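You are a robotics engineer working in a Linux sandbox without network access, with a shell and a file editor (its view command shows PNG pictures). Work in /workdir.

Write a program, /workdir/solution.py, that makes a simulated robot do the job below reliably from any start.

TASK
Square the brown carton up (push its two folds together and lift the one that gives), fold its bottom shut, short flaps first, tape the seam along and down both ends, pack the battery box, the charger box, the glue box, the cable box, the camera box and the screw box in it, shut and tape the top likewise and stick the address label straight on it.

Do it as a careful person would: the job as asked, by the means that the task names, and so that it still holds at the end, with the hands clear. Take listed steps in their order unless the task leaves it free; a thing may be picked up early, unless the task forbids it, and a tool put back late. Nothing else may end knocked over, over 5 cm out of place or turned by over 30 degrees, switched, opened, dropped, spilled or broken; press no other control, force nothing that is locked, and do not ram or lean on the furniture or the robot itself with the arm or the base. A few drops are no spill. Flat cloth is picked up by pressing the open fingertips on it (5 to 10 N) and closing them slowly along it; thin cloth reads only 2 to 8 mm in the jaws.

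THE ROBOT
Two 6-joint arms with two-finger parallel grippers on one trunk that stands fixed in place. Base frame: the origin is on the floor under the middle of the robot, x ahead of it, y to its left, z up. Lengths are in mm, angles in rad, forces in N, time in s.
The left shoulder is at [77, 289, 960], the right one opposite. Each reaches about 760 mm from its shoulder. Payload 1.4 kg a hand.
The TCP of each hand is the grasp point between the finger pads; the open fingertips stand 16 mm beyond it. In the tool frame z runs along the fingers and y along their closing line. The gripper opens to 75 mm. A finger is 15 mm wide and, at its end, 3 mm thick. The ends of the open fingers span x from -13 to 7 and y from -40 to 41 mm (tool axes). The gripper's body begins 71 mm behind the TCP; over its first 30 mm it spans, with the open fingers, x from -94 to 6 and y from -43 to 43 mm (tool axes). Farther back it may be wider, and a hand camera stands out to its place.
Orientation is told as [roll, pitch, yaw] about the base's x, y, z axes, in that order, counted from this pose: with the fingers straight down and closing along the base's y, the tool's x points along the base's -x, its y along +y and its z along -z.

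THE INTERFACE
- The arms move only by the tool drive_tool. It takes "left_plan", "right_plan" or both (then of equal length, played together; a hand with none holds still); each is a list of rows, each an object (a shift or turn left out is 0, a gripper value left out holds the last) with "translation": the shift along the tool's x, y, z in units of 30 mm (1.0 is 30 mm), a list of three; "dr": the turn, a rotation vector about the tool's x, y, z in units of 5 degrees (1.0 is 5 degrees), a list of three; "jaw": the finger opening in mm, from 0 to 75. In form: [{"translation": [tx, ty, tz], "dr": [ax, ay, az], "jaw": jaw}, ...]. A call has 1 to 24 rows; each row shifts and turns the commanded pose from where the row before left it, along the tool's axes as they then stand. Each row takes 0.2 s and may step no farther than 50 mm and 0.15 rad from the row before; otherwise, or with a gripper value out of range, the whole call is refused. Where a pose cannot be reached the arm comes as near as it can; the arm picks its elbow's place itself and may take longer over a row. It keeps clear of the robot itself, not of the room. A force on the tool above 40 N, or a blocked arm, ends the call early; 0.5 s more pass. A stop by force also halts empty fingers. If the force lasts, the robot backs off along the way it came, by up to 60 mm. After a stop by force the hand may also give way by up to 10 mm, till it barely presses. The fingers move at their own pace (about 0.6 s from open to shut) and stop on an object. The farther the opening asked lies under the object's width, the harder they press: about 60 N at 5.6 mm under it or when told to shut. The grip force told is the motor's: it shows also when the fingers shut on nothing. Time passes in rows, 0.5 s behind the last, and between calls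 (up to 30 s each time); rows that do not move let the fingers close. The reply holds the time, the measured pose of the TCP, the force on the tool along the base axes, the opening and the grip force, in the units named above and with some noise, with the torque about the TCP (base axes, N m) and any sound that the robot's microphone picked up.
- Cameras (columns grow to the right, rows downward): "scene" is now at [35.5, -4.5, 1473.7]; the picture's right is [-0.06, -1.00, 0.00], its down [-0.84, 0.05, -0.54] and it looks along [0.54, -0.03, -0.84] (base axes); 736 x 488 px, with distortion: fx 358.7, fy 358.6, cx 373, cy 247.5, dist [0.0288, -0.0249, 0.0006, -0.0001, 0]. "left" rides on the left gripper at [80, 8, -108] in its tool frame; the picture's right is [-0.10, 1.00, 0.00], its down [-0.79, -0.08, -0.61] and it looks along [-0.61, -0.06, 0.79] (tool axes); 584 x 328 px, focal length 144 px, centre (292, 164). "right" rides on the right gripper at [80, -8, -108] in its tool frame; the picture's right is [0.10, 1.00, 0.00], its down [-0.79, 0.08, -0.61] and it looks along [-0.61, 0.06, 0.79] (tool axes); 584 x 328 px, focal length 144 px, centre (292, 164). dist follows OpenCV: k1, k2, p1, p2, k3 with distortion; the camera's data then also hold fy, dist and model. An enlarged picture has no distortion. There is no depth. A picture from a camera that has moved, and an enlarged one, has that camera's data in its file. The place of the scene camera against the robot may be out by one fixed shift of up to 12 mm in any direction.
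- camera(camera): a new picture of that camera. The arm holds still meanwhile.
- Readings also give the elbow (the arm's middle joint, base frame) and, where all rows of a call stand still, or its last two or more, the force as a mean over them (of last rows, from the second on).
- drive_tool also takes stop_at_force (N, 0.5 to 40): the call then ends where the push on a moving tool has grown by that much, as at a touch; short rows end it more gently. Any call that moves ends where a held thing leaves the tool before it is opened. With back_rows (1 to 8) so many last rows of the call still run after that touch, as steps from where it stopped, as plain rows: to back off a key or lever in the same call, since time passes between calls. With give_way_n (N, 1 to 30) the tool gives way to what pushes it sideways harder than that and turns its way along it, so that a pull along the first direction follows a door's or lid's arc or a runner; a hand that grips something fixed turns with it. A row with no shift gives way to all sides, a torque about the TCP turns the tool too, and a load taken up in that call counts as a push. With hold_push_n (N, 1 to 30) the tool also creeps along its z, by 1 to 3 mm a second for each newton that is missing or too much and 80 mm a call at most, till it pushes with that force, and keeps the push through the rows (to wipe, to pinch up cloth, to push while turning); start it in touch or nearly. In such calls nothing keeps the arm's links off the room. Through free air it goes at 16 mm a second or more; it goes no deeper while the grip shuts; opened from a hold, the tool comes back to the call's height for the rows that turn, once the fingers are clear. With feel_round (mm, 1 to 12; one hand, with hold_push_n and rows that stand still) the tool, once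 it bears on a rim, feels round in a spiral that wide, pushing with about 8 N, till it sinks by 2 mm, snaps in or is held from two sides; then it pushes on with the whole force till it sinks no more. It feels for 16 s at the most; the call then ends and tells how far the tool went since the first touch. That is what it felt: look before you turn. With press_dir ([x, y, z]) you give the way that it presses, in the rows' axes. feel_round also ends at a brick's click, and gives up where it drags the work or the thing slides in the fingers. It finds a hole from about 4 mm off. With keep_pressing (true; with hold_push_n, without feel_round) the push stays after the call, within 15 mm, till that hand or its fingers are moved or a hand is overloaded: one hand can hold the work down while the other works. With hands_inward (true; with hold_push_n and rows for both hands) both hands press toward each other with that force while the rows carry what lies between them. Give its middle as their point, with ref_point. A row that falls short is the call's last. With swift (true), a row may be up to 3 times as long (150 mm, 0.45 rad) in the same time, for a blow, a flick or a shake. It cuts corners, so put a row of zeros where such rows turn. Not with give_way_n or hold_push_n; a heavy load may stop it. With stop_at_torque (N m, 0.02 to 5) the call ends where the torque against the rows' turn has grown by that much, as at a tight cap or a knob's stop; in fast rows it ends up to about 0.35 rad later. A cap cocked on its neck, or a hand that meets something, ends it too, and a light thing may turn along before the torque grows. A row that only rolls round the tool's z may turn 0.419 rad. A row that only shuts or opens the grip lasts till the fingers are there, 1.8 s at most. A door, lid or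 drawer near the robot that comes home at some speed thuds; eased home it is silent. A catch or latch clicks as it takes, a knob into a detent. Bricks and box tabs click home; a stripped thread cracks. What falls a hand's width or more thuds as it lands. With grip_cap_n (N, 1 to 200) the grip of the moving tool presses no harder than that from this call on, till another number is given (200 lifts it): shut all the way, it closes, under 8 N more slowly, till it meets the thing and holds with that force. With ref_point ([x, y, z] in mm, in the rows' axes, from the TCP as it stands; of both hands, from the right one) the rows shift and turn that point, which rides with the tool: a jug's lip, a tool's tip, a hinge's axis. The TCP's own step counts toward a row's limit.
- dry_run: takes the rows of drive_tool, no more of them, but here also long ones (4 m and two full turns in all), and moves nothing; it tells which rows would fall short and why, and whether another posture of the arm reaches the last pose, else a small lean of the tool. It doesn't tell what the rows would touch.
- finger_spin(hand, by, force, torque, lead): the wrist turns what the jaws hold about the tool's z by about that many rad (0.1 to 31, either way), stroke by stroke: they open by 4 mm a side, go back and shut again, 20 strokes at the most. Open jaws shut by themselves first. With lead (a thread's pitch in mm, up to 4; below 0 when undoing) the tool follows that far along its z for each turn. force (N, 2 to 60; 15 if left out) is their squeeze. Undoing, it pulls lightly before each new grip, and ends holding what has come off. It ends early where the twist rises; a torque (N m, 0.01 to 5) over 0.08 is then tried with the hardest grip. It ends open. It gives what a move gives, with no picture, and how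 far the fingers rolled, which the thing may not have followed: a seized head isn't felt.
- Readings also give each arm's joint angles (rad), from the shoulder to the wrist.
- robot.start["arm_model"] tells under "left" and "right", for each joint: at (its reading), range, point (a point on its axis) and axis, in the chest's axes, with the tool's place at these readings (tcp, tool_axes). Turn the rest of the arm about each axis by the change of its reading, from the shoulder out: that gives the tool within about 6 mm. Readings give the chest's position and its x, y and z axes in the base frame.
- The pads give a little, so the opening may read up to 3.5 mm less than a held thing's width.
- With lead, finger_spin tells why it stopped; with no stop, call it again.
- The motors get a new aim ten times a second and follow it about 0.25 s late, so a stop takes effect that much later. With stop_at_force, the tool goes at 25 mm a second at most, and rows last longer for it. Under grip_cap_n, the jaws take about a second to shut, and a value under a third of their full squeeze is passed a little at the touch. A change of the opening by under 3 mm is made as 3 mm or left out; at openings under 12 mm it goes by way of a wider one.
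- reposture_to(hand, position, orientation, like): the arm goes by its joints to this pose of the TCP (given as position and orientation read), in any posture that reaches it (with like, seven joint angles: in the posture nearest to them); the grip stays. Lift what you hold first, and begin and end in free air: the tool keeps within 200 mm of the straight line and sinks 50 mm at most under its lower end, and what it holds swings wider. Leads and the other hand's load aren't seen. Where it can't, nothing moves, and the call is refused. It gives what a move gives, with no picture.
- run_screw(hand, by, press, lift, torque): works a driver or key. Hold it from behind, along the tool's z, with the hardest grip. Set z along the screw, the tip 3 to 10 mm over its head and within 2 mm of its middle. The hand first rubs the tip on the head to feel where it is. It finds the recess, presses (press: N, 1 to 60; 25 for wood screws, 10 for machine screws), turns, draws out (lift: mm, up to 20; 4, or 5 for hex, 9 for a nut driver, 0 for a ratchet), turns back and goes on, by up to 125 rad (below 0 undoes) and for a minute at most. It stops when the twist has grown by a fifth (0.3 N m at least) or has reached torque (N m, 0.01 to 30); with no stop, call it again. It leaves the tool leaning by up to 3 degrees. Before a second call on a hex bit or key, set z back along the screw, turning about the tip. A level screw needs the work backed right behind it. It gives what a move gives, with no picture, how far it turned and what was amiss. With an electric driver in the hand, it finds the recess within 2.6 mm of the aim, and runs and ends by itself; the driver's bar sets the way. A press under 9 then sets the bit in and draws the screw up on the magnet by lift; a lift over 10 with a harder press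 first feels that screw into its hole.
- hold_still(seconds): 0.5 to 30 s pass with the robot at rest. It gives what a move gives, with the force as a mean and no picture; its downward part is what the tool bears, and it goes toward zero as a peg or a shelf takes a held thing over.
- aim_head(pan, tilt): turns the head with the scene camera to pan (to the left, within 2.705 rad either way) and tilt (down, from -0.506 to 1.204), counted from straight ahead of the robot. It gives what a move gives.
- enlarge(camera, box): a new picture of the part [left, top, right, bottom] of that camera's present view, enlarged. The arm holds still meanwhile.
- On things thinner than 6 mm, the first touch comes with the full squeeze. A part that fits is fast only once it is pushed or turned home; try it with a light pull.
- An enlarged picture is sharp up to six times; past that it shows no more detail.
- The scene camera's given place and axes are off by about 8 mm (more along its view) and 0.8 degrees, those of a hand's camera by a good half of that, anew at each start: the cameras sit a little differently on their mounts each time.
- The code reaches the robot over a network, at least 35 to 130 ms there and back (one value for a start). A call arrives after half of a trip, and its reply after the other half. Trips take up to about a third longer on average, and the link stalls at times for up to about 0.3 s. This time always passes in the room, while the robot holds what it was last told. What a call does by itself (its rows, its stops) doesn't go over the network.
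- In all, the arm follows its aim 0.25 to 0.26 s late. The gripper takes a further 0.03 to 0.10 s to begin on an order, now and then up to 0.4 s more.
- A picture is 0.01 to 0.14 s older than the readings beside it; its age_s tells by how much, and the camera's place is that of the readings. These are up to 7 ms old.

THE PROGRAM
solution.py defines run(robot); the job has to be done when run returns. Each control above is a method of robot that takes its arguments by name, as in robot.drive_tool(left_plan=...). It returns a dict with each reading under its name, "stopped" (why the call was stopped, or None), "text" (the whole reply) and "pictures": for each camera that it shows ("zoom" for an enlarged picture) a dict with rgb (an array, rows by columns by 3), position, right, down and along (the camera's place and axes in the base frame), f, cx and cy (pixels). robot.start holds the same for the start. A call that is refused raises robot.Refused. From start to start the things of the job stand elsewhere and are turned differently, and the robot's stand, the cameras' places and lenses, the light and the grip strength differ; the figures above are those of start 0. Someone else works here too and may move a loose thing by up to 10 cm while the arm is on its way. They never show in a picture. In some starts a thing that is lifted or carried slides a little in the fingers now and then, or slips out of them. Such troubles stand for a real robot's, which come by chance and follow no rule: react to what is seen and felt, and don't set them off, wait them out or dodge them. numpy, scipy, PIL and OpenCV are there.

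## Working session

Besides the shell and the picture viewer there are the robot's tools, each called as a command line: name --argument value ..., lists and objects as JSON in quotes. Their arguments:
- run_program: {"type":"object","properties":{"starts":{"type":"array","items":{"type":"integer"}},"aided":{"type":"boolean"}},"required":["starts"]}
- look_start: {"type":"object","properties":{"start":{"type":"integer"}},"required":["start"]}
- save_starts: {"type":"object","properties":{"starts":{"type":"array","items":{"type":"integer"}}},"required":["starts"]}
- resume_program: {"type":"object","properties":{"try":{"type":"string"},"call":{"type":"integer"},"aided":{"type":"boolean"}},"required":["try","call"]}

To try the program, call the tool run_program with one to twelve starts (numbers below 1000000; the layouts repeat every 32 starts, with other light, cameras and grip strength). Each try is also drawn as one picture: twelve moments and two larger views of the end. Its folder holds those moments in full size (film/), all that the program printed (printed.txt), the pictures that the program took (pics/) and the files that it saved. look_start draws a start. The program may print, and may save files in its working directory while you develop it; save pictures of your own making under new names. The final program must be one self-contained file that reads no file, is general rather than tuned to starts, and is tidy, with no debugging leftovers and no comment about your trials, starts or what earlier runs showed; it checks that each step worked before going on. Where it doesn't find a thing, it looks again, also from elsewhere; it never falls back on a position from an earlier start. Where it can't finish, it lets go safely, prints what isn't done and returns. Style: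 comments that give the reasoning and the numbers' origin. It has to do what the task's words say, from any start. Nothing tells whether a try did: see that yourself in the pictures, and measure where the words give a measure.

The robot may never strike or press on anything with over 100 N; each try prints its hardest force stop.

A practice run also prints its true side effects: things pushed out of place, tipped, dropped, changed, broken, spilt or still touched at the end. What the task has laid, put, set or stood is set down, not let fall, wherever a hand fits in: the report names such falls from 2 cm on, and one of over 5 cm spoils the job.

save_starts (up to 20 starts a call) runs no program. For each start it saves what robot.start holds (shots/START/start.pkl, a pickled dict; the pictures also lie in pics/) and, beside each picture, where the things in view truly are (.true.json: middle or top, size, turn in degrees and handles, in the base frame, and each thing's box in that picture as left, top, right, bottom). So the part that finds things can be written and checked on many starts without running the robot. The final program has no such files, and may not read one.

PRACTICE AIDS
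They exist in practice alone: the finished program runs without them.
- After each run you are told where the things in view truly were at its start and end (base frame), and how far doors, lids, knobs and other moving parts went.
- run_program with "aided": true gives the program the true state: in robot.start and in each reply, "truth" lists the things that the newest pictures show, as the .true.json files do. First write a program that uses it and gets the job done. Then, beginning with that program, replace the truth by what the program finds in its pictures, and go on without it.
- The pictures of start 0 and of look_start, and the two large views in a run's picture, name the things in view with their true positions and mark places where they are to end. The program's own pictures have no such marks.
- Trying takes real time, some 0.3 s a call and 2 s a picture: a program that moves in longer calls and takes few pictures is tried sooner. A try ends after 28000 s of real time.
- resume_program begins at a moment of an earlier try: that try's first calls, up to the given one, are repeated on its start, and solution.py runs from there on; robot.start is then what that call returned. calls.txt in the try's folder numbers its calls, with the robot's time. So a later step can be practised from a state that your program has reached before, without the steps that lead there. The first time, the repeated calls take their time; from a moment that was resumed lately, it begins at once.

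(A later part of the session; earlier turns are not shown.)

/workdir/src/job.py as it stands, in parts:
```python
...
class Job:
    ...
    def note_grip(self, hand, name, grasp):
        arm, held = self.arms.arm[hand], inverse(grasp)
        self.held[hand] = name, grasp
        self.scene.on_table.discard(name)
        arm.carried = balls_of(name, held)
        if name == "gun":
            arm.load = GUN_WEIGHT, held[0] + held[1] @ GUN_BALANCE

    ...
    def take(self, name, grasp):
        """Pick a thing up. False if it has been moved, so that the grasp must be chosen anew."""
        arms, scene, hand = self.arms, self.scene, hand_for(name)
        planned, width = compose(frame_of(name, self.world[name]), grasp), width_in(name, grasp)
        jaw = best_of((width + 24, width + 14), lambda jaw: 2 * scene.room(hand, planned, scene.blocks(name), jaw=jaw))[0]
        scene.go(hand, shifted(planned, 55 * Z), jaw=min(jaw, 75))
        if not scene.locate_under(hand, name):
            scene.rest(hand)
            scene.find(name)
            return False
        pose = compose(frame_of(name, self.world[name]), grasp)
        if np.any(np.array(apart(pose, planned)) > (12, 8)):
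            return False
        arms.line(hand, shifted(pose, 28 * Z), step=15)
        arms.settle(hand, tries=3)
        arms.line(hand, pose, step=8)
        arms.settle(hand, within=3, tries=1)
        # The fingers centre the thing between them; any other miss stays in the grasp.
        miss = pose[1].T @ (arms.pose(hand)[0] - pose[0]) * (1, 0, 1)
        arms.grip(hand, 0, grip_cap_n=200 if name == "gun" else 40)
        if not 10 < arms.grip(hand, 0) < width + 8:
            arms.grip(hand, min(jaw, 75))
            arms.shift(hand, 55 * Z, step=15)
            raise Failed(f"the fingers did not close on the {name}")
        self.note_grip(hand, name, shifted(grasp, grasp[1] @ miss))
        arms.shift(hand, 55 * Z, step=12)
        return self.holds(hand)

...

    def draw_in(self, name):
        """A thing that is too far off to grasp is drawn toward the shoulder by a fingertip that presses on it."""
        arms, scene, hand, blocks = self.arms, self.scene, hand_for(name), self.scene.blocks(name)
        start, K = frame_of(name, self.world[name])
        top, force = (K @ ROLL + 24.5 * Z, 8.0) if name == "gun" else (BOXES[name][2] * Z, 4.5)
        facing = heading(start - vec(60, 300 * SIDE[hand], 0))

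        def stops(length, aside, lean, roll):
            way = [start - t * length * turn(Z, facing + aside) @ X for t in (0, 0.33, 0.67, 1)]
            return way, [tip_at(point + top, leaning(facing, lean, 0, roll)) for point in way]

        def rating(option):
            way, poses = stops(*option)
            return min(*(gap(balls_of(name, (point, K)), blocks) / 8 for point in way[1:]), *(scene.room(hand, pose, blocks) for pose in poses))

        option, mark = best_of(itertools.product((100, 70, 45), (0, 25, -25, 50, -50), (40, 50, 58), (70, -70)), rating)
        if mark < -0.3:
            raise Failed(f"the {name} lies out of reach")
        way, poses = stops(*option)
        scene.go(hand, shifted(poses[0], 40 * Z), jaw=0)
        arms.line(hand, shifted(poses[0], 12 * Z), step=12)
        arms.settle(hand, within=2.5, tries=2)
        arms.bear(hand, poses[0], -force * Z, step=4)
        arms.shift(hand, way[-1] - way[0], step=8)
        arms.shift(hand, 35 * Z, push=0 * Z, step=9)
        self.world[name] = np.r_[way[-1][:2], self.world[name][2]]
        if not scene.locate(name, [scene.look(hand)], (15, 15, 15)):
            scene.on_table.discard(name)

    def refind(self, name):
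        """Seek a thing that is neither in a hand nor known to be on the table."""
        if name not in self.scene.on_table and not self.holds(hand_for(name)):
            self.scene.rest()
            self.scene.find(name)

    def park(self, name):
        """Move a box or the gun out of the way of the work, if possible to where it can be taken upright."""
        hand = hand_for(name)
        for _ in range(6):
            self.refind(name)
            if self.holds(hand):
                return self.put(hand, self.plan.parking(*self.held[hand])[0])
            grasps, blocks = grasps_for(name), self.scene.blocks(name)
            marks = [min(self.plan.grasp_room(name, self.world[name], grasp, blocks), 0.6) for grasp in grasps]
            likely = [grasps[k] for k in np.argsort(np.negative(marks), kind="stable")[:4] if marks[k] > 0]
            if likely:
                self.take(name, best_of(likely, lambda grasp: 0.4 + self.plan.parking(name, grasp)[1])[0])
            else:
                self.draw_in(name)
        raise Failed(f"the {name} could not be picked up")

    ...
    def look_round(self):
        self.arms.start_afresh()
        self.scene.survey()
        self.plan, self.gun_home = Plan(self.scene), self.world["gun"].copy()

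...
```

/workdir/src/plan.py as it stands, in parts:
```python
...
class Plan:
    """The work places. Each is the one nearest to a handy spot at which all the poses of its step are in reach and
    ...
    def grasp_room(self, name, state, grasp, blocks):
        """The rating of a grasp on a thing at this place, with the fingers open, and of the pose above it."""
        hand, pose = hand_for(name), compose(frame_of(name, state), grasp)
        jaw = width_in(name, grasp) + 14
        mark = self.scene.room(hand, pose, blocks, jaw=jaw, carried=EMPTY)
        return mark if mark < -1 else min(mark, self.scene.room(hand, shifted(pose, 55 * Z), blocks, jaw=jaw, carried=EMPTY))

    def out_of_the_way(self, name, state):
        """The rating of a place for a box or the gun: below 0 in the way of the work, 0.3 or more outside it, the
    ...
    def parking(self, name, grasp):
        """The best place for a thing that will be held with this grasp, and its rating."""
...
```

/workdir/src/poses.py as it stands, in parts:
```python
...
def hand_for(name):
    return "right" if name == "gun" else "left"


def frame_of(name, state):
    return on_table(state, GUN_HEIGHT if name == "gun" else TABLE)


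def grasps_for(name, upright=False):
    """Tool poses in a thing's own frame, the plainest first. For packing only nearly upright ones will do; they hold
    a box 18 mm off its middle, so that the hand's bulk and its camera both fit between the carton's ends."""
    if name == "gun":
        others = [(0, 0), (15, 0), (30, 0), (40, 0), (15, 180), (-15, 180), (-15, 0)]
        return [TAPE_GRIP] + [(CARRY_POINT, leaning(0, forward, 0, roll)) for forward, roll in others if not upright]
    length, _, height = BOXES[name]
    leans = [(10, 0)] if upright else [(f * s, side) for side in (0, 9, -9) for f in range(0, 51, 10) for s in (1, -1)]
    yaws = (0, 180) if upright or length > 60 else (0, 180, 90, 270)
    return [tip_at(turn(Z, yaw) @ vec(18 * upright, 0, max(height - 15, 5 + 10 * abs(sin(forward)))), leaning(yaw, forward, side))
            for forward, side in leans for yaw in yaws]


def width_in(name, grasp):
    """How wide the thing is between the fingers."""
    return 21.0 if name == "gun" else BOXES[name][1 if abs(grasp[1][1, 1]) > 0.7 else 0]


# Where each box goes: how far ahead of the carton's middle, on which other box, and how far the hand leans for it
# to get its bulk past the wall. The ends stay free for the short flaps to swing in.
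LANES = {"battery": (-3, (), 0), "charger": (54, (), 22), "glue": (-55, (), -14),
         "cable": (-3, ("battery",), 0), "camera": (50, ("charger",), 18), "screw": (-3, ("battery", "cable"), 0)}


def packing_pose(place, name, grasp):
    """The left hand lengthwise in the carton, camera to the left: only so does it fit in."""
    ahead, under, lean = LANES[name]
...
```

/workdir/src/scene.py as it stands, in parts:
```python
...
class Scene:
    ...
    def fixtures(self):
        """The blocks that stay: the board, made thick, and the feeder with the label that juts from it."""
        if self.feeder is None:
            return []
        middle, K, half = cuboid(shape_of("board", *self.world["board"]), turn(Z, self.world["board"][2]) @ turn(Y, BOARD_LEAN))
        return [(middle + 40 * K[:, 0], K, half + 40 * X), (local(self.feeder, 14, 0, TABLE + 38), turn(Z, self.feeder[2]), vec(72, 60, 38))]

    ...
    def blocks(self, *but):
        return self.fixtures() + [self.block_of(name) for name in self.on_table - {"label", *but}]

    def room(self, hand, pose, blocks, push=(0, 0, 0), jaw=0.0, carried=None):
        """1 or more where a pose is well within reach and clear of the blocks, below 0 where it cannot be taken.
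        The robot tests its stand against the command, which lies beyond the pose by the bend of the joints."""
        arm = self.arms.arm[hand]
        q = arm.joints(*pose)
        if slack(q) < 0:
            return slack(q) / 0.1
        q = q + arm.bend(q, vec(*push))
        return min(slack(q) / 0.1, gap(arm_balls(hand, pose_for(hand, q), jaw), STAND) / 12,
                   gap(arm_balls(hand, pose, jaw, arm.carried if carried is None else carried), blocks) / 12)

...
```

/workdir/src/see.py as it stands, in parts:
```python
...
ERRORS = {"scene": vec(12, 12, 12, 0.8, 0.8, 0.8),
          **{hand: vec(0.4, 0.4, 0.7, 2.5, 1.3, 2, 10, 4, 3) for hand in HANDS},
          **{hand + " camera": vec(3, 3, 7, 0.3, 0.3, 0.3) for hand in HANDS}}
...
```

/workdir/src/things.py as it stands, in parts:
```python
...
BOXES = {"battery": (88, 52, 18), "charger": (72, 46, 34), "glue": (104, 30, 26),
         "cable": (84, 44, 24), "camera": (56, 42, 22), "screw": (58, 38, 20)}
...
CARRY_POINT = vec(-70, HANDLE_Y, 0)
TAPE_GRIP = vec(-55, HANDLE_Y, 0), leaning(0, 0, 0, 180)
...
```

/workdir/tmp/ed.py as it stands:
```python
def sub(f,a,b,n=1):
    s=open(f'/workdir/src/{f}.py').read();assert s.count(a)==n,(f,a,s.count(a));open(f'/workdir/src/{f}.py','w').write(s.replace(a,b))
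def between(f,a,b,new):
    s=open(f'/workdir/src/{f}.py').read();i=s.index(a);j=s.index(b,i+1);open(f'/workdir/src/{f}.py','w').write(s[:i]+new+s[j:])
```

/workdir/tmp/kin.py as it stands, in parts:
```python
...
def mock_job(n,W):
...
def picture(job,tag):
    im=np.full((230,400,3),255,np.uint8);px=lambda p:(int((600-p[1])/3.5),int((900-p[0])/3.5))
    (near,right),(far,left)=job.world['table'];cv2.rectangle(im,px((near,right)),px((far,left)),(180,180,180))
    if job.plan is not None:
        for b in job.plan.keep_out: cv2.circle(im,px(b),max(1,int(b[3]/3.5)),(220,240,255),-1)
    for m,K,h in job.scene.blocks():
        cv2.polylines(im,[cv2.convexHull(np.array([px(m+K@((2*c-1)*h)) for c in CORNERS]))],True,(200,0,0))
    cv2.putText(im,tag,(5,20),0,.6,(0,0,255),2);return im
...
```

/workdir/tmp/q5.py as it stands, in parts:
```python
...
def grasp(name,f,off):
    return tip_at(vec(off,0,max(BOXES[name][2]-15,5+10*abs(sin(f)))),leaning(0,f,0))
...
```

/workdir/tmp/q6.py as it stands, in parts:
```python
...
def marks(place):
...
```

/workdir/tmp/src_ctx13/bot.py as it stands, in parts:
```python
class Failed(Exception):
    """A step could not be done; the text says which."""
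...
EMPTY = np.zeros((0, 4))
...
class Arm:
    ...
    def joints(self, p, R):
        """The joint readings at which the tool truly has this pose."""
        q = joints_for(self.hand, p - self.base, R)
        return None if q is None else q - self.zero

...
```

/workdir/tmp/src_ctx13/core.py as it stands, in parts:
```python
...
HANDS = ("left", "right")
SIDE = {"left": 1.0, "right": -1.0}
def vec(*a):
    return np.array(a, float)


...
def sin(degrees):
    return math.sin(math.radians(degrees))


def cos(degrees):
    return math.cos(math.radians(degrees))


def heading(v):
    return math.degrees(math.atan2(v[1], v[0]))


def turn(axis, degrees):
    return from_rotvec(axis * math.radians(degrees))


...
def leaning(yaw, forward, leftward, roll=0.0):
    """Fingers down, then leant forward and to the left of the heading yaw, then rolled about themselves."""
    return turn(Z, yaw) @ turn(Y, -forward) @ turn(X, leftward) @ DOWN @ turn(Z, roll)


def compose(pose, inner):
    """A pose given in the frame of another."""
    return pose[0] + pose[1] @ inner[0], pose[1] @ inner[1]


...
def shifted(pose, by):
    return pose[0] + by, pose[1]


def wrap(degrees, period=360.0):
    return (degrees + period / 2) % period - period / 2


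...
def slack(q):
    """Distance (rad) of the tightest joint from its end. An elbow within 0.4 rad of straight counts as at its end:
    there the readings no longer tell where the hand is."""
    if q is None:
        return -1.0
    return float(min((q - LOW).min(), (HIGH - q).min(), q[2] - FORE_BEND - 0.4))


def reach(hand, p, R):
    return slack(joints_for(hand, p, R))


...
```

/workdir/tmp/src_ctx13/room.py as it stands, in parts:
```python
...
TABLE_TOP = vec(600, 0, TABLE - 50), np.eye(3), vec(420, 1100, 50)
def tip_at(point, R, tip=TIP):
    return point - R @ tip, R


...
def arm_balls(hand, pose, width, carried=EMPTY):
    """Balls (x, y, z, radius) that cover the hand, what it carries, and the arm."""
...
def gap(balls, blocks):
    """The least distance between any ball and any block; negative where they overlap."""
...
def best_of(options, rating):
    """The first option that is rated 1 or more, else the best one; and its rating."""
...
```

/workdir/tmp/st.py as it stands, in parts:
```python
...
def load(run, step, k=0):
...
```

```bash
cd /workdir && cat tmp/kin.py; cat src/core.py | sed -n 1,154p | grep -n "def \|^[A-Z_, ]* =" 
```

```text
"""kinematic mock of the whole job: kin.py [-v] N.."""
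exec(open('/workdir/tmp/v2.py').read())
import copy,traceback
from scipy.spatial.transform import Rotation as Rot
VERB='-v' in sys.argv
class Mock:
    class Refused(Exception): pass
    def __init__(s,n):
        s.start=pickle.load(open(f'/workdir/shots/{n%32}/start.pkl','rb'))
        s.r=dict(s.start);s.n=0;s.rows=0;s.pics=0;s.worst={}
        s.P={h:read_pose(s.start,h) for h in HANDS}
    def note(s,key,val):
        k=(s.step,key)
        if val<s.worst.get(k,(1e9,))[0]: s.worst[k]=(val,s.where())
    def where(s):
        return '>'.join(f.name for f in traceback.extract_stack() if f.name in vars(Job) and f.name not in('attempt','__init__'))
    def drive_tool(s,left_plan=None,right_plan=None,**k):
        s.n+=1;r=dict(s.r);job=s.job;s.rows+=len(left_plan or right_plan)
        for h,pl in (('left',left_plan),('right',right_plan)):
            if not pl: continue
            assert len(pl)<=24
            p,R=s.P[h]
            for i,row in enumerate(pl):
                t=np.array(row.get('translation',[0,0,0]))*30;d=np.radians(np.array(row.get('dr',[0,0,0]))*5)
                assert np.linalg.norm(t)<=50 and np.linalg.norm(d)<=.15,(t,d)
                p=p+R@t;R=R@from_rotvec(d)
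                if 'jaw' in row:
                    r[h+'_width']=row['jaw']
                    fr=[f for f in sys._current_frames().values()][0]
                    while fr and fr.f_code.co_name!='take': fr=fr.f_back
                    if row['jaw']==0 and fr and hand_for(fr.f_locals['name'])==h: r[h+'_width']=fr.f_locals['width']-2
                s.note(h+' reach',reach(h,p,R)*100)
                s.note(h+' stand',gap(arm_balls(h,(p,R),0),STAND))
            s.P[h]=(p,R)
            a=job.arms.arm[h];q=joints_for(h,p,R)
            q=a.q
            pp,RR=pose_for(h,q)
            r[h+'_joint angles']=list(np.insert(q,2,0))
            r[h+'_position']=list(pp);r[h+'_orientation']=list(Rot.from_matrix(RR@DOWN.T).as_euler('xyz'))
        r["sound"]="rip";s.r=r;return r
    def reposture_to(s,**k): return s.r
    def hold_still(s,seconds): s.rows+=seconds*5;return s.r
def mock_job(n,W):
    rob=Mock(n);rob.step='';job=Job(rob);rob.job=job;sc=job.scene
    def pic(*a,**k): rob.pics+=1
    def survey():
        sc.rest();job.world.update(copy.deepcopy({k:v for k,v in W.items() if k not in ERRORS}));sc.on_table={'carton','gun','label',*BOXES};sc.feeder=job.world['label'][:3]
        for hand in HANDS:
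            mirror=vec(SIDE[hand],1,SIDE[hand],SIDE[hand])
            for (x,y,z),lean in SURVEY: sc.go(hand,tip_at(vec(x,y if hand=='left' else -y-80,z),leaning(*mirror*lean)))
            sc.rest(hand)
    sc.survey=survey;sc.look=sc.look_closer=sc.aim=sc.see_carton=pic;sc.sees_tape=sc.sees_inside=lambda top:True;sc.locate=lambda *a,**k:True
    play=job.arms.play
    def checked(paths,**k):
        A=job.arms;wh=rob.where()
        for i in range(len(next(iter(paths.values())))):
            B={h:arm_balls(h,paths[h][i] if h in paths else A.goal(h),A.width(h),A.arm[h].carried) for h in HANDS}
            rob.note('arms',gap_between(*(np.delete(B[h],range(len(B[h])-12-len(A.arm[h].carried),len(B[h])-12),0) for h in HANDS))-25)
            for h in paths:
                if 'take_label' not in wh: rob.note(h+' fixtures',gap(B[h],sc.fixtures()))
                for name in sc.on_table-{'carton','label'}:
                    if not wh.endswith('take') and not wh.endswith('put'): rob.note(h+' '+name,gap(B[h],[sc.block_of(name)]))
                if 'carton' in sc.on_table and sys._getframe(1).f_code.co_name=='go' and not sys._getframe(1).f_locals['but']: rob.note(h+' carton',gap(B[h],[sc.block_of('carton')]))
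        play(paths,**k)
    job.arms.play=checked
    for nm in ("put","slide_flat","carry","draw_in"):
        def wrapf(f,nm):
            def g(*a):
                if VERB: print('    ',nm,*([job.held[a[0]][0],job.world[job.held[a[0]][0]],'->',a[1]] if nm=='put' else a if nm=="slide_flat" else (a[0],job.world[a[0]]) if nm=="draw_in" else ()))
                rob.counts[nm]=rob.counts.get(nm,0)+1
                return f(*a)
            return g
        setattr(job,nm,wrapf(getattr(job,nm),nm))
    rob.counts={}
    return rob,job
def picture(job,tag):
    im=np.full((230,400,3),255,np.uint8);px=lambda p:(int((600-p[1])/3.5),int((900-p[0])/3.5))
    (near,right),(far,left)=job.world['table'];cv2.rectangle(im,px((near,right)),px((far,left)),(180,180,180))
    if job.plan is not None:
        for b in job.plan.keep_out: cv2.circle(im,px(b),max(1,int(b[3]/3.5)),(220,240,255),-1)
    for m,K,h in job.scene.blocks():
        cv2.polylines(im,[cv2.convexHull(np.array([px(m+K@((2*c-1)*h)) for c in CORNERS]))],True,(200,0,0))
    cv2.putText(im,tag,(5,20),0,.6,(0,0,255),2);return im
def go(n):
    W=pickle.load(open('/workdir/tmp/worlds.pkl','rb'))[n];rob,job=mock_job(n,W);t0=time.time();out=[];ims=[];times=[]
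    for name,step in job.steps()+[("gun back",job.return_gun),("free",job.free_hands)]:
        rob.step=name;t1=time.time()
        if VERB: print(name)
        try: step()
        except Failed as e: out.append(f'  FAILED {name}: {e} in '+'>'.join(f.name for f in traceback.extract_tb(e.__traceback__)));break
        finally:
            if name in('look round','make room'): ims.append(picture(job,str(n)))
            if time.time()-t1>12: times.append(f'{name} {time.time()-t1:.0f}s')
    p=job.plan
    head=f'{n}: near {p.near:.0f} tip {p.tipping} tape {p.taping} pack {p.packing} sq {p.squaring} {rob.counts} calls {rob.n} pics {rob.pics} T {rob.rows*.2+rob.n*.6:.0f} cpu {time.time()-t0:.0f} {times}'
    low={}
    for (st,key),(v,wh) in rob.worst.items():
        if v<(1 if 'reach' in key else -2) and v<low.get((key,wh),(99,))[0]: low[key,wh]=(v,st)
    out+=[f'  {key} {v:.0f} {wh} ({st})' for (key,wh),(v,st) in low.items()]
    return '\n'.join([head]+out),np.hstack(ims) if len(ims)==2 else np.hstack(ims*2)
if __name__=='__main__':
    import multiprocessing as mp
    N=[int(a) for a in sys.argv[1:] if a.isdigit()] or list(pickle.load(open('/workdir/tmp/worlds.pkl','rb')));ims=[]
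    for text,im in (mp.Pool(2).imap(go,N) if len(N)>1 else map(go,N)): print(text,flush=True);ims.append(im)
    ims+=[ims[0]*0]*(len(ims)%2);cv2.imwrite('/workdir/tmp/t.png',np.vstack([np.hstack(ims[i:i+2]) for i in range(0,len(ims),2)]))
11:TABLE = 740.0
12:X, Y, Z = np.eye(3)
13:DOWN = np.diag([-1.0, 1.0, -1.0])
14:LEVEL = np.column_stack([-Z, Y, X])
15:HANDS = ("left", "right")
16:SIDE = {"left": 1.0, "right": -1.0}
19:def vec(*a):
23:def both(of_hand):
27:def unit(v):
31:def sin(degrees):
35:def cos(degrees):
39:def heading(v):
43:def turn(axis, degrees):
47:def rotvec(R):
51:def from_rotvec(v):
55:def leaning(yaw, forward, leftward, roll=0.0):
60:def compose(pose, inner):
65:def inverse(pose):
69:def shifted(pose, by):
73:def wrap(degrees, period=360.0):
78:TIP, TIP_CORNER = vec(-3, 0, 16), vec(7, 0, 16)
80:UPPER, FORE, FORE_BEND = 264.0, math.hypot(245, 60), math.atan2(60, 245)
81:WRIST_LINK, TCP_FROM_WRIST = 74.0, vec(44.0, 0.0, 166.3)
82:LOW = np.array([-2.583, -1.536, 0.035, -1.536, 0.035, -2.059])
83:HIGH = np.array([3.019, 2.059, 3.054, 1.536, 3.107, 2.059])
86:def joints_for(hand, p, R):
91:    M = from_rotvec(-yaw * Z) @ R
116:def slack(q):
124:def reach(hand, p, R):
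128:def pose_for(hand, q):
130:    A = from_rotvec(s * q[0] * Z)
135:    R = A @ from_rotvec(pitch * Y) @ from_rotvec(s * (math.pi / 2 - q[4]) * Z) @ from_rotvec(s * q[5] * X) @ LEVEL
139:def read_pose(reply, hand):
143:def read_joints(reply, hand):
147:def jacobian(hand, q):
```

```bash
cd /workdir && sed -n 155,184p runs/085_start15/log.txt | cut -c1-200; ls runs/085_start15/pics | sed -n 1,200p | awk -F_ '$1>=125 && $1<=160' | grep png | tr '\n' ' '; cat tmp/tile.py
```

```text
[125  205]  > park cable
[125  205]   > draw_in cable
[126  209]    m14 l:[621 111 806] lag[ 1  1 -2] P[0 0 0] w0 
[127  210]    m3 l:[618 110 775] lag[3 3 1] P[0 0 0] w0 
[128  211]    m1 l:[619 111 773] lag[2 1 3] P[0 0 0] w0 
[129  212]    m1 l:[619 113 774] lag[3 0 2] P[0 0 0] w0 
[130  213]    m3 l:[615 114 762] lag[ 6 -2  2] P[ 0  0 -4] w0 
[131  214]    m2 l:[616 114 762] lag[ 5 -2  0] P[ 0  0 -4] w0 
[132  215]    m2 l:[617 114 762] lag[ 5 -1  0] P[ 0  0 -4] w0 
[133  218]    m13 l:[510 113 741] lag[ 13 -12  20] P[ 0  0 -4] w0 
[134  220]    m4 l:[524 106 796] lag[-2 -5  1] P[0 0 0] w0 
[135  220]    FIT cable 0.73 [135] [619.4 108.5  78. ] | true [621.0, 112.0, 752.0] -106.0 tilt 0 @135
[135  220]   > draw_in cable
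[136  221]    m3 l:[617 108 801] lag[3 1 3] P[0 0 0] w0 
[137  222]    m3 l:[618 106 776] lag[2 2 0] P[0 0 0] w0 
[138  223]    m1 l:[618 109 774] lag[2 0 2] P[0 0 0] w0 
[139  224]    m1 l:[618 109 773] lag[2 0 3] P[0 0 0] w0 
[140  225]    m3 l:[614 111 762] lag[ 5 -2  2] P[ 0  0 -4] w0 
[141  226]    m2 l:[615 110 762] lag[ 5 -2  0] P[ 0  0 -4] w0 
[142  227]    m2 l:[615 110 763] lag[ 5 -1  0] P[ 0  0 -4] w0 
[143  231]    m13 l:[506 107 742] lag[ 14 -10  21] P[ 0  0 -4] w0 
[144  232]    m4 l:[521  99 797] lag[-1 -2  1] P[0 0 0] w0 
[145  232]    FIT cable 0.00 [145] [520.   97.8  78. ] | true [595.0, 118.0, 762.0] -104.0 tilt 90 @145
[146  238]   m23 l:[151 540 983] lag[0 3 1] P[0 0 0] w0 
[147  241]   m12 r:[ 152 -543  984] lag[-1  1  0] P[0 0 0] w0 
[150  242]   FIT cable 0.42 [150] [608.7 114.4  75.7] | true [595.0, 118.0, 762.0] -104.0 tilt 90 @150
[153  244]   FIT cable 0.43 [153] [608.9 113.8  75.8] | true [595.0, 118.0, 762.0] -104.0 tilt 90 @153
[156  246]   FIT cable 0.38 [156] [611.  125.4  75.7] | true [595.0, 118.0, 762.0] -104.0 tilt 90 @156
[158  248]   EXC park Failed('the cable is not in sight')
[158  248]  EXC make_room Failed('the cable is not in sight')
135_left.png 138_left.png 150_left.png #!/usr/bin/env python3
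import sys,cv2,numpy as np,os
# tile.py cols width files...
cols=int(sys.argv[1]);w=int(sys.argv[2]);ims=[]
for f in sys.argv[3:]:
    im=cv2.imread(f);im=cv2.resize(im,(w,int(w*im.shape[0]/im.shape[1])),interpolation=cv2.INTER_AREA)
    cv2.putText(im,os.path.basename(f)[:-4],(4,16),0,0.55,(0,255,255),2);ims.append(im)
rows=[]
for i in range(0,len(ims),cols):
    r=ims[i:i+cols];H=max(a.shape[0] for a in r)
    row=np.zeros((H,w*cols,3),np.uint8)
    for j,a in enumerate(r): row[:a.shape[0],j*w:(j+1)*w]=a
    rows.append(row)
cv2.imwrite('/workdir/tmp/t.png',np.vstack(rows))
```

```bash
cd /workdir && cat > tmp/a1.py <<'E'
exec(open('/workdir/tmp/v2.py').read())
for lean in (0,30,40,50,58,64):
  out=[]
  for roll in (0,45,70,90,-70,-90,180):
    best=0
    for r in range(400,760,5):
        pose=tip_at(vec(60,300,752)+r*turn(Z,-20)@X,leaning(-20,lean,0,roll))
        if reach('left',*pose)>0.0 and gap(arm_balls('left',pose,0),[TABLE_TOP])>3: best=r
    out.append(best)
  print(lean,out)
W=pickle.load(open('/workdir/tmp/worlds.pkl','rb'))
for n,w in W.items():
    s=''
    for name in ('gun',*BOXES):
        h=hand_for(name);st=w[name]
        m=max(min(reach(h,*compose(frame_of(name,st),g)),reach(h,*shifted(compose(frame_of(name,st),g),55*Z)))/.1 for g in grasps_for(name))
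        if m<0.5:
            d=st[:2]-(60,300*SIDE[h]);s+=f' {name} {np.round(st)} r{np.linalg.norm(d):.0f} rel{wrap(st[2]-heading(d),180):.0f} m{m:.1f};'
    if s: print(n,s,'label',np.round(w['label'][:3]))
E
OMP_NUM_THREADS=1 python3 -W ignore tmp/a1.py; sed -n 113,126p src/core.py
```

```text
0 [480, 490, 505, 520, 505, 520, 0]
30 [615, 625, 640, 650, 640, 650, 0]
40 [655, 665, 675, 685, 675, 685, 0]
50 [695, 700, 710, 715, 710, 715, 0]
58 [0, 720, 730, 735, 730, 735, 0]
64 [0, 0, 740, 745, 740, 745, 0]
0  cable [ 577.   56. -111.] r572 rel-86 m-10.0; label [674.  63.  12.]
15  cable [ 618.  113. -106.] r589 rel-87 m-10.0; label [596. 263.  -5.]
28  charger [ 634.    0. -127.] r648 rel81 m-10.0; label [615. 150.   0.]
    return best


def slack(q):
    """Distance (rad) of the tightest joint from its end. An elbow within 0.4 rad of straight counts as at its end:
    there the readings no longer tell where the hand is."""
    if q is None:
        return -1.0
    return float(min((q - LOW).min(), (HIGH - q).min(), q[2] - FORE_BEND - 0.4))


def reach(hand, p, R):
    return slack(joints_for(hand, p, R))
```

```bash
cd /workdir && cat > tmp/a2.py <<'E'
import sys
sys.argv=sys.argv[:1]
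exec(open('/workdir/tmp/kin.py').read().split("if __name__")[0])
WW=pickle.load(open('/workdir/tmp/worlds.pkl','rb'))
for n in range(32):
    W=WW[n];rob,job=mock_job(n,W);sc=job.scene
    job.world.update(copy.deepcopy({k:v for k,v in W.items() if k not in ERRORS}));sc.on_table={'carton','gun','label',*BOXES};sc.feeder=job.world['label'][:3]
    plan=Plan.__new__(Plan);plan.scene=sc
    for name in ('gun',*BOXES):
        st=W[name];blocks=sc.fixtures()
        g,m=best_of(grasps_for(name),lambda g:plan.grasp_room(name,st,g,blocks))
        if m>0.3: continue
        d=st[:2]-(60,300*SIDE[hand_for(name)])
        print(n,name,np.round(st),f'r{np.linalg.norm(d):.0f} rel{wrap(st[2]-heading(d),180):.0f} m{m:.1f} label',np.round(W['label'][:3]))
        if name=='gun': continue
        length,_,height=BOXES[name]
        for hand in HANDS:
          for skews,sides in (((0,),(0,9,-9)),((0,),(15,-15)),((12,-12),(0,9,-9)),((20,-20),(0,9,-9)),((20,-20),(15,-15)),((30,-30),(0,9,-9,15,-15))):
            def rate(o):
                yaw,sk,f,side=o
                gr=tip_at(vec(0,0,max(height-15,5+10*abs(sin(f)))),leaning(yaw+sk,f,side));pose=compose(frame_of(name,st),gr)
                return min(sc.room(hand,p,blocks,jaw=65,carried=EMPTY) for p in (pose,shifted(pose,55*Z)))
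            o,m=best_of(itertools.product((0,180) if length>60 else (0,180,90,270),skews,[f*s for f in range(0,61,10) for s in (1,-1)],sides),rate)
            if m>0: print('    ',hand,o,round(m,1))
            if m>0.9: break
E
OMP_NUM_THREADS=1 python3 -W ignore tmp/a2.py
```

```text
0 cable [ 577.   56. -111.] r572 rel-86 m-1.1 label [674.  63.  12.]
     left (180, 0, 20, -15) 0.7
     left (0, -20, -20, 9) 1.1
     right (180, 0, 60, -9) 0.8
     right (180, 0, 60, -15) 1.1
15 cable [ 618.  113. -106.] r589 rel-87 m-10.0 label [596. 263.  -5.]
     left (0, -20, -40, 9) 1.6
     right (180, 0, 60, -9) 2.0
28 charger [ 634.    0. -127.] r648 rel81 m-10.0 label [615. 150.   0.]
     left (180, -20, 60, -9) 1.2
     right (180, 0, 40, -9) 1.4
30 cable [560. -31.  93.] r600 rel-53 m-0.2 label [565. 150.   0.]
     left (0, -12, -20, -9) 0.1
     left (180, 20, 60, 9) 0.3
     left (180, 20, 40, 15) 1.0
     right (0, 0, 30, -9) 3.3
31 charger [ 671.  226. -136.] r615 rel51 m-0.8 label [615. 100.   0.]
     left (180, -12, 50, -9) 0.2
     left (180, -20, 40, -9) 1.0
```

```bash
cd /workdir && cp -r src tmp/src_ctx14 && cat > tmp/e1.py <<'E'
exec(open('/workdir/tmp/ed.py').read())
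between('poses','def grasps_for','# Where each box goes','''def grasps_for(name, upright=False):
    """Tool poses in a thing's own frame, the plainest first. For packing only nearly upright ones will do; they hold
    a box 18 mm off its middle, so that the hand's bulk and its camera both fit between the carton's ends. A thing that
    lies far off and crosswise is taken askew, and the fingers turn it square to them as they close."""
    if name == "gun":
        others = [(skew, forward, roll) for skew in (0, 25, -25) for forward, roll in ((0, 0), (15, 0), (30, 0), (40, 0), (15, 180), (-15, 180), (-15, 0))]
        return [TAPE_GRIP] + [(CARRY_POINT, leaning(skew, forward, 0, roll)) for skew, forward, roll in others if not upright]
    length, _, height = BOXES[name]
    slants = [(0, 0), (0, 9), (0, -9), *itertools.product((20, -20), (0, 9, -9, 15, -15))]
    leans = [(0, 10, 0)] if upright else [(skew, f * s, side) for skew, side in slants for f in range(0, 61, 10) for s in (1, -1)]
    yaws = (0, 180) if upright or length > 60 else (0, 180, 90, 270)
    return [tip_at(turn(Z, yaw) @ vec(18 * upright, 0, max(height - 15, 5 + 10 * abs(sin(forward)))), leaning(yaw + skew, forward, side))
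            for skew, forward, side in leans for yaw in yaws]


def skew_of(grasp):
    return wrap(heading(grasp[1][:, 1]), 90)


def width_in(name, grasp):
    """How wide the thing is between the fingers, which cover some 30 mm of its length."""
    across = 21.0 if name == "gun" else BOXES[name][1 if abs(grasp[1][1, 1]) > 0.7 else 0]
    return (across + 30 * abs(sin(skew_of(grasp)))) / cos(skew_of(grasp))


''')
between('job','    def draw_in','    def refind','')
sub('job','''        self.note_grip(hand, name, shifted(grasp, grasp[1] @ miss))''','''        self.note_grip(hand, name, (grasp[0] + grasp[1] @ miss, turn(Z, -skew_of(grasp)) @ grasp[1]))''')
sub('job','''        # The fingers centre the thing between them; any other miss stays in the grasp.''','''        # The fingers centre and square the thing between them; any other miss stays in the grasp.''')
sub('job','''            marks = [min(self.plan.grasp_room(name, self.world[name], grasp, blocks), 0.6) for grasp in grasps]
            likely = [grasps[k] for k in np.argsort(np.negative(marks), kind="stable")[:4] if marks[k] > 0]
            if likely:
                self.take(name, best_of(likely, lambda grasp: 0.4 + self.plan.parking(name, grasp)[1])[0])
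            else:
                self.draw_in(name)
''','''            marks = [min(self.plan.grasp_room(name, self.world[name], grasp, blocks), 0.6 if abs(skew_of(grasp)) < 10 else 0.3) for grasp in grasps]
            likely = [grasps[k] for k in np.argsort(np.negative(marks), kind="stable")[:4] if marks[k] > max(max(marks) - 0.25, -0.4)]
            if not likely:
                raise Failed(f"the {name} lies out of reach")
            self.take(name, best_of(likely, lambda grasp: 0.4 + self.plan.parking(name, grasp)[1])[0])
''')
sub('plan','''        mark = self.scene.room(hand, pose, blocks, jaw=jaw, carried=EMPTY)
''','''        mark = min(1 + (80 - jaw) / 3, self.scene.room(hand, pose, blocks, jaw=min(jaw, 75), carried=EMPTY))
''')
sub('plan','''self.scene.room(hand, shifted(pose, 55 * Z), blocks, jaw=jaw, carried=EMPTY))''','''self.scene.room(hand, shifted(pose, 55 * Z), blocks, jaw=min(jaw, 75), carried=EMPTY))''')
E
python3 tmp/e1.py && sed -i 's/,"draw_in")/)/; s/ else (a\[0\],job.world\[a\[0\]\]) if nm=="draw_in"//' tmp/kin.py && sed -i 's/for nm in ("put","slide_flat","carry")/for nm in ("put","slide_flat","carry")/' tmp/kin.py && OMP_NUM_THREADS=1 python3 -W ignore tmp/kin.py 0 15 28 30 31 29 2>&1 | cut -c1-260
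```

```text
0: near 294 tip [400. -50.   0.] tape [ 440. -105.   44.] pack [400. -50.   0.] sq [ 470. -140.    0.] {'put': 9, 'slide_flat': 1, 'carry': 7} calls 583 pics 90 T 1235 cpu 19 []
  left fixtures -3 make_room>park>take (make room)
15: near 336 tip [415. -35.   0.] tape [ 440. -105.   44.] pack [415. -35.   0.] sq [ 515. -200.   -8.] {'put': 8, 'slide_flat': 1, 'carry': 7} calls 572 pics 88 T 1227 cpu 19 []
28: near 255 tip [400. -50.   0.] tape [ 440. -105.   44.] pack [400. -50.   0.] sq [ 455. -100.   -8.] {} calls 20 pics 0 T 69 cpu 3 []
  FAILED make room: the left hand cannot reach [627.   1. 829.] in go>make_room>park>take>go
30: near 207 tip [400. -50.   0.] tape [ 440. -105.   44.] pack [400. -50.   0.] sq [ 455. -120.   -8.] {'put': 1} calls 31 pics 2 T 88 cpu 2 []
  FAILED make room: the left hand cannot reach [560. -26. 820.] in go>make_room>park>take>go
31: near 237 tip [385. -50.   0.] tape [ 440. -105.   44.] pack [385. -50.   0.] sq [ 455. -160.   -8.] {'put': 9, 'slide_flat': 1, 'carry': 7} calls 582 pics 90 T 1226 cpu 19 []
29: near 195 tip [370. -50.   0.] tape [430. -95.  44.] pack [370. -50.   0.] sq [ 455. -180.   -8.] {'put': 5, 'slide_flat': 1, 'carry': 8} calls 551 pics 85 T 1187 cpu 21 []
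```

```bash
cd /workdir && cat > tmp/a3.py <<'E'
import sys
sys.argv=sys.argv[:1]
exec(open('/workdir/tmp/kin.py').read().split("if __name__")[0])
WW=pickle.load(open('/workdir/tmp/worlds.pkl','rb'))
ims=[]
for n,name in ((28,'charger'),(30,'cable')):
    W=WW[n];rob,job=mock_job(n,W);sc=job.scene
    job.look_round();plan=job.plan
    for k in ('gun',*BOXES): print(k,np.round(W[k]),round(plan.out_of_the_way(k,W[k]),1))
    for but in [()]+[(k,) for k in sc.on_table-{name,'label'}]+[tuple(sc.on_table)]:
        g,m=best_of(grasps_for(name),lambda g:plan.grasp_room(name,W[name],g,sc.blocks(name,*but)))
        print(n,but[:2],round(m,2),round(skew_of(g)))
    ims.append(picture(job,str(n)))
cv2.imwrite('tmp/t.png',cv2.resize(np.hstack(ims),None,fx=1.5,fy=1.5))
E
OMP_NUM_THREADS=1 python3 -W ignore tmp/a3.py
```

```text
gun [ 460. -540.    5.] -1.4
battery [ 359.  137. -175.] 0.3
charger [ 634.    0. -127.] -1.3
glue [ 317.  244. -180.] 1.6
cable [511. 201. 155.] 0.8
camera [464. 308. 115.] 1.8
screw [ 334.  314. -146.] 3.2
28 () -0.29 -28
28 ('gun',) -0.29 -28
28 ('camera',) -0.29 -28
28 ('cable',) -0.29 -28
28 ('glue',) -0.29 -28
28 ('battery',) -0.29 -28
28 ('carton',) 0.39 -28
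28 ('screw',) -0.29 -28
28 ('gun', 'cable') 0.39 -28
gun [ 412. -579.    5.] -1.2
battery [304.  70. 155.] -2.3
charger [273. 309. 111.] 3.3
glue [516. 278. 138.] 0.9
cable [560. -31.  93.] -3.0
camera [395. 165.   3.] 2.8
screw [ 375.  315. -161.] 4.8
30 () -0.16 0
30 ('gun',) -0.16 0
30 ('camera',) -0.16 0
30 ('charger',) -0.16 0
30 ('glue',) -0.16 0
30 ('battery',) -0.16 0
30 ('carton',) 0.82 28
30 ('screw',) -0.16 0
30 ('gun', 'cable') 0.82 28
```

View /workdir/tmp/t.png

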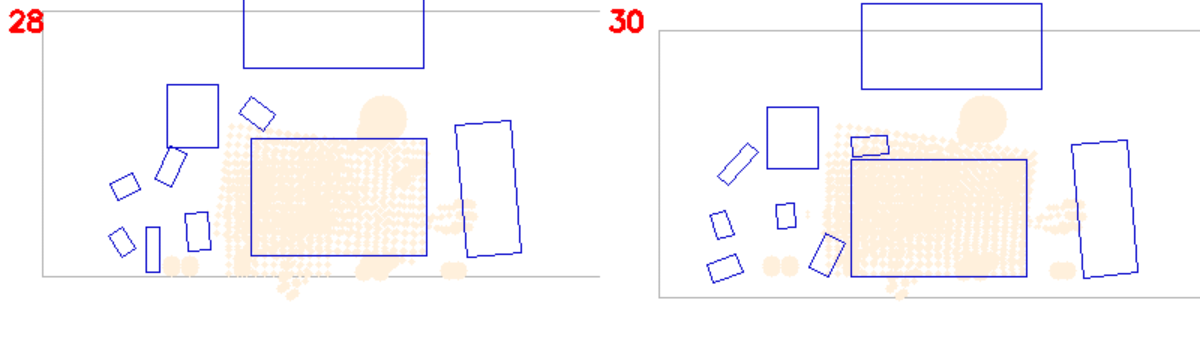

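```bash
cd /workdir && cat > tmp/e1.py <<'E'
exec(open('/workdir/tmp/ed.py').read())
sub('scene','''        """1 or more where a pose is well within reach and clear of the blocks, below 0 where it cannot be taken.
        The robot''','''        """1 or more where a pose is well within reach and clear of the blocks, below 0 where it may touch one, below
        -1 where it cannot be taken. The robot''')
sub('scene','''            return slack(q) / 0.1
        q = q''','''            return slack(q) / 0.1 - 1
        q = q''')
E
python3 tmp/e1.py; python3 - <<'E'
s=open('/workdir/src/scene.py').read()
i=s.index('        """1 or more where a pose');j=s.index('"""',i+12)+3
s=s[:i]+'''        """1 or more where a pose is well within reach and clear of the blocks, below 0 where it may touch one, below -1
        where it cannot be taken. The robot tests its stand against the command, which lies beyond the pose by the bend
        of the joints."""'''+s[j:]
open('/workdir/src/scene.py','w').write(s)
E
OMP_NUM_THREADS=1 python3 -W ignore tmp/a3.py | grep '()\|carton'
cat > tmp/a4.py <<'E'
import sys
sys.argv=sys.argv[:1]
exec(open('/workdir/tmp/kin.py').read().split("if __name__")[0])
WW=pickle.load(open('/workdir/tmp/worlds.pkl','rb'))
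def one(n):
    W=WW[n];rob,job=mock_job(n,W);sc=job.scene
    job.look_round();plan=job.plan;s=f'{n} near {plan.near:.0f} flat {np.round(W["carton"][:3])} '
    for nm in ('squaring','tipping','taping','packing'):
        place=getattr(plan,nm);cov,mark,poses=getattr(plan,nm+'_needs')(place)
        ms=[(mark,'sup'),(gap(cov,plan.fixtures)/12,'cov')]+[(sc.room(h,p,plan.fixtures,push,carried=c),f'{h[0]}{i}') for i,(h,p,push,c) in enumerate(poses)]
        m=min(ms);s+=f'| {nm[:3]} {np.round(place).astype(int)} {m[0]:.1f} {m[1]} '
    return s
import multiprocessing as mp
for s in mp.Pool(2).imap(one,range(32)): print(s)
E
OMP_NUM_THREADS=1 python3 -W ignore tmp/a4.py
```

```text
28 () -1.15 -32
28 ('carton',) 0.39 -28
30 () -0.47 32
30 ('carton',) 0.82 28
0 near 294 flat [ 501. -134.  -12.] | squ [ 470 -140    0] 1.0 cov | tip [400 -50   0] 1.1 r15 | tap [ 440 -105   44] 1.0 r21 | pac [400 -50   0] 2.6 l11 
1 near 336 flat [ 491. -140.   29.] | squ [ 515 -100    0] 1.9 sup | tip [415 -35   0] 1.0 r15 | tap [ 440 -105   44] 1.0 r21 | pac [415 -35   0] 2.6 sup 
2 near 339 flat [ 476. -125.   24.] | squ [ 515 -100    0] 1.7 sup | tip [415 -35   0] 1.0 r15 | tap [ 440 -105   44] 1.0 r21 | pac [415 -35   0] 2.4 sup 
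3 near 216 flat [ 395. -235.   -9.] | squ [ 455 -240   -8] 1.5 r5 | tip [400 -50   0] 1.1 r15 | tap [ 440 -105   44] 1.0 r21 | pac [400 -50   0] 2.6 l11 
4 near 282 flat [ 518. -224.   -1.] | squ [ 455 -100    8] 0.7 l0 | tip [400 -50   0] 1.1 r15 | tap [ 440 -105   44] 1.0 r21 | pac [400 -50   0] 2.6 l11 
5 near 237 flat [ 440. -255.    0.] | squ [ 440 -260   -8] 0.6 r5 | tip [385 -50   0] 1.2 r12 | tap [ 440 -105   44] 1.0 r21 | pac [385 -50   0] 3.8 l11 
6 near 240 flat [440. -55.   0.] | squ [455 -60  -8] 1.1 l0 | tip [400 -50   0] 1.1 r15 | tap [ 440 -105   44] 1.0 r21 | pac [400 -50   0] 2.6 l11 
7 near 339 flat [471. -70.   2.] | squ [515 -80   0] 1.7 sup | tip [415 -35   0] 1.0 r15 | tap [ 440 -105   44] 1.0 r21 | pac [415 -35   0] 2.4 sup 
8 near 291 flat [ 496. -172.   -9.] | squ [ 496 -172   -9] 3.7 sup | tip [400 -50   0] 1.1 r15 | tap [ 440 -105   44] 1.0 r21 | pac [400 -50   0] 2.6 l11 
9 near 210 flat [ 390. -105.    0.] | squ [ 455 -120   -8] 1.0 l0 | tip [400 -50   0] 1.1 r15 | tap [ 440 -105   44] 1.0 r21 | pac [400 -50   0] 2.1 cov 
10 near 249 flat [ 440. -255.    0.] | squ [ 440 -260   -8] 0.6 r5 | tip [385 -50   0] 1.2 r12 | tap [ 440 -105   44] 1.0 r21 | pac [385 -50   0] 3.8 l11 
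11 near 246 flat [ 428. -151.   12.] | squ [ 470 -160    0] 1.7 l0 | tip [400 -50   0] 1.1 r15 | tap [ 440 -105   44] 1.0 r21 | pac [400 -50   0] 2.6 l11 
12 near 189 flat [ 443. -138.   -1.] | squ [ 455 -160   -8] 1.0 l0 | tip [385 -50   0] 1.2 r12 | tap [ 440 -105   44] 1.0 r21 | pac [385 -50   0] 3.8 l11 
13 near 240 flat [ 492. -319.    3.] | squ [ 440 -260   -8] 0.6 r5 | tip [385 -50   0] 1.2 r12 | tap [ 440 -105   44] 1.0 r21 | pac [385 -50   0] 3.8 l11 
14 near 183 flat [ 377. -207.   -0.] | squ [ 455 -220   -8] 1.8 cov | tip [340  -5   0] 0.6 cov | tap [400 -95  47] 0.0 r21 | pac [340  -5   0] 4.3 l12 
15 near 336 flat [ 496. -231.   14.] | squ [ 515 -200   -8] 1.3 r5 | tip [415 -35   0] 1.0 r15 | tap [ 440 -105   44] 1.0 r21 | pac [415 -35   0] 2.6 sup 
16 near 336 flat [473. -88.  11.] | squ [515 -80   0] 1.9 sup | tip [415 -35   0] 1.0 r15 | tap [ 440 -105   44] 1.0 r21 | pac [415 -35   0] 2.6 sup 
17 near 285 flat [ 521. -122.  -15.] | squ [ 521 -122  -15] 4.3 l9 | tip [400 -50   0] 1.1 r15 | tap [ 440 -105   44] 1.0 r21 | pac [400 -50   0] 2.6 l11 
18 near 204 flat [ 365. -332.   -1.] | squ [ 455 -240   -8] 1.5 r5 | tip [355 -50   0] 1.2 l17 | tap [ 420 -115   41] 0.7 r21 | pac [355 -50   0] 4.3 l10 
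19 near 234 flat [475. -27.  14.] | squ [470 -60   0] 1.8 cov | tip [400 -50   0] 1.1 r15 | tap [ 440 -105   44] 1.0 r21 | pac [400 -50   0] 2.6 l11 
20 near 246 flat [ 396. -302.   81.] | squ [440 -80   8] -0.2 l0 | tip [400 -50   0] 1.1 r15 | tap [ 430 -115   44] 0.8 r21 | pac [400 -50   0] 2.6 l11 
21 near 195 flat [ 438. -212.    5.] | squ [ 455 -220   -8] 1.9 l0 | tip [355 -50   0] 1.2 l17 | tap [ 420 -115   41] 0.7 r21 | pac [355 -50   0] 4.3 l10 
22 near 249 flat [407. -47.   6.] | squ [455 -60  -8] 1.1 l0 | tip [400 -50   0] 1.1 r15 | tap [ 440 -105   44] 1.0 r21 | pac [400 -50   0] 2.6 l11 
23 near 258 flat [ 423. -252.   29.] | squ [ 455 -240   -8] 1.5 r5 | tip [400 -50   0] 1.1 r15 | tap [ 440 -105   44] 1.0 r21 | pac [400 -50   0] 2.6 l11 
24 near 249 flat [ 460. -189.   16.] | squ [ 455 -220   -8] 1.2 cov | tip [385 -50   0] 1.1 cov | tap [ 440 -105   44] 1.0 r21 | pac [385 -50   0] 3.8 l11 
25 near 282 flat [ 479. -107.    0.] | squ [ 485 -120    0] 1.5 cov | tip [400 -50   0] 1.1 r15 | tap [ 440 -105   44] 1.0 r21 | pac [400 -50   0] 2.6 l11 
26 near 195 flat [ 388. -151.    0.] | squ [ 455 -160   -8] 1.0 l0 | tip [340 -50   0] 1.1 l9 | tap [ 430 -115   44] 0.8 r21 | pac [340 -50   0] 4.3 l1 
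27 near 189 flat [ 404. -111.   13.] | squ [ 470 -120    0] 1.7 cov | tip [400 -50   0] 1.1 r15 | tap [ 440 -105   44] 1.0 r21 | pac [400 -50   0] 2.1 cov 
28 near 255 flat [ 440. -105.    0.] | squ [ 455 -100   -8] 1.0 l0 | tip [400 -50   0] 1.1 r15 | tap [ 440 -105   44] 1.0 r21 | pac [400 -50   0] 2.6 l11 
29 near 195 flat [ 441. -141.  -36.] | squ [ 455 -180   -8] 1.2 l0 | tip [370 -50   0] 1.3 l17 | tap [430 -95  44] 0.9 r21 | pac [370 -50   0] 4.3 l3 
30 near 207 flat [ 390. -105.    0.] | squ [ 455 -120   -8] 1.0 l0 | tip [400 -50   0] 1.1 r15 | tap [ 440 -105   44] 1.0 r21 | pac [400 -50   0] 2.1 cov 
31 near 237 flat [ 417. -159.    6.] | squ [ 455 -160   -8] 1.0 l0 | tip [385 -50   0] 1.2 r12 | tap [ 440 -105   44] 1.0 r21 | pac [385 -50   0] 3.8 l11 
```

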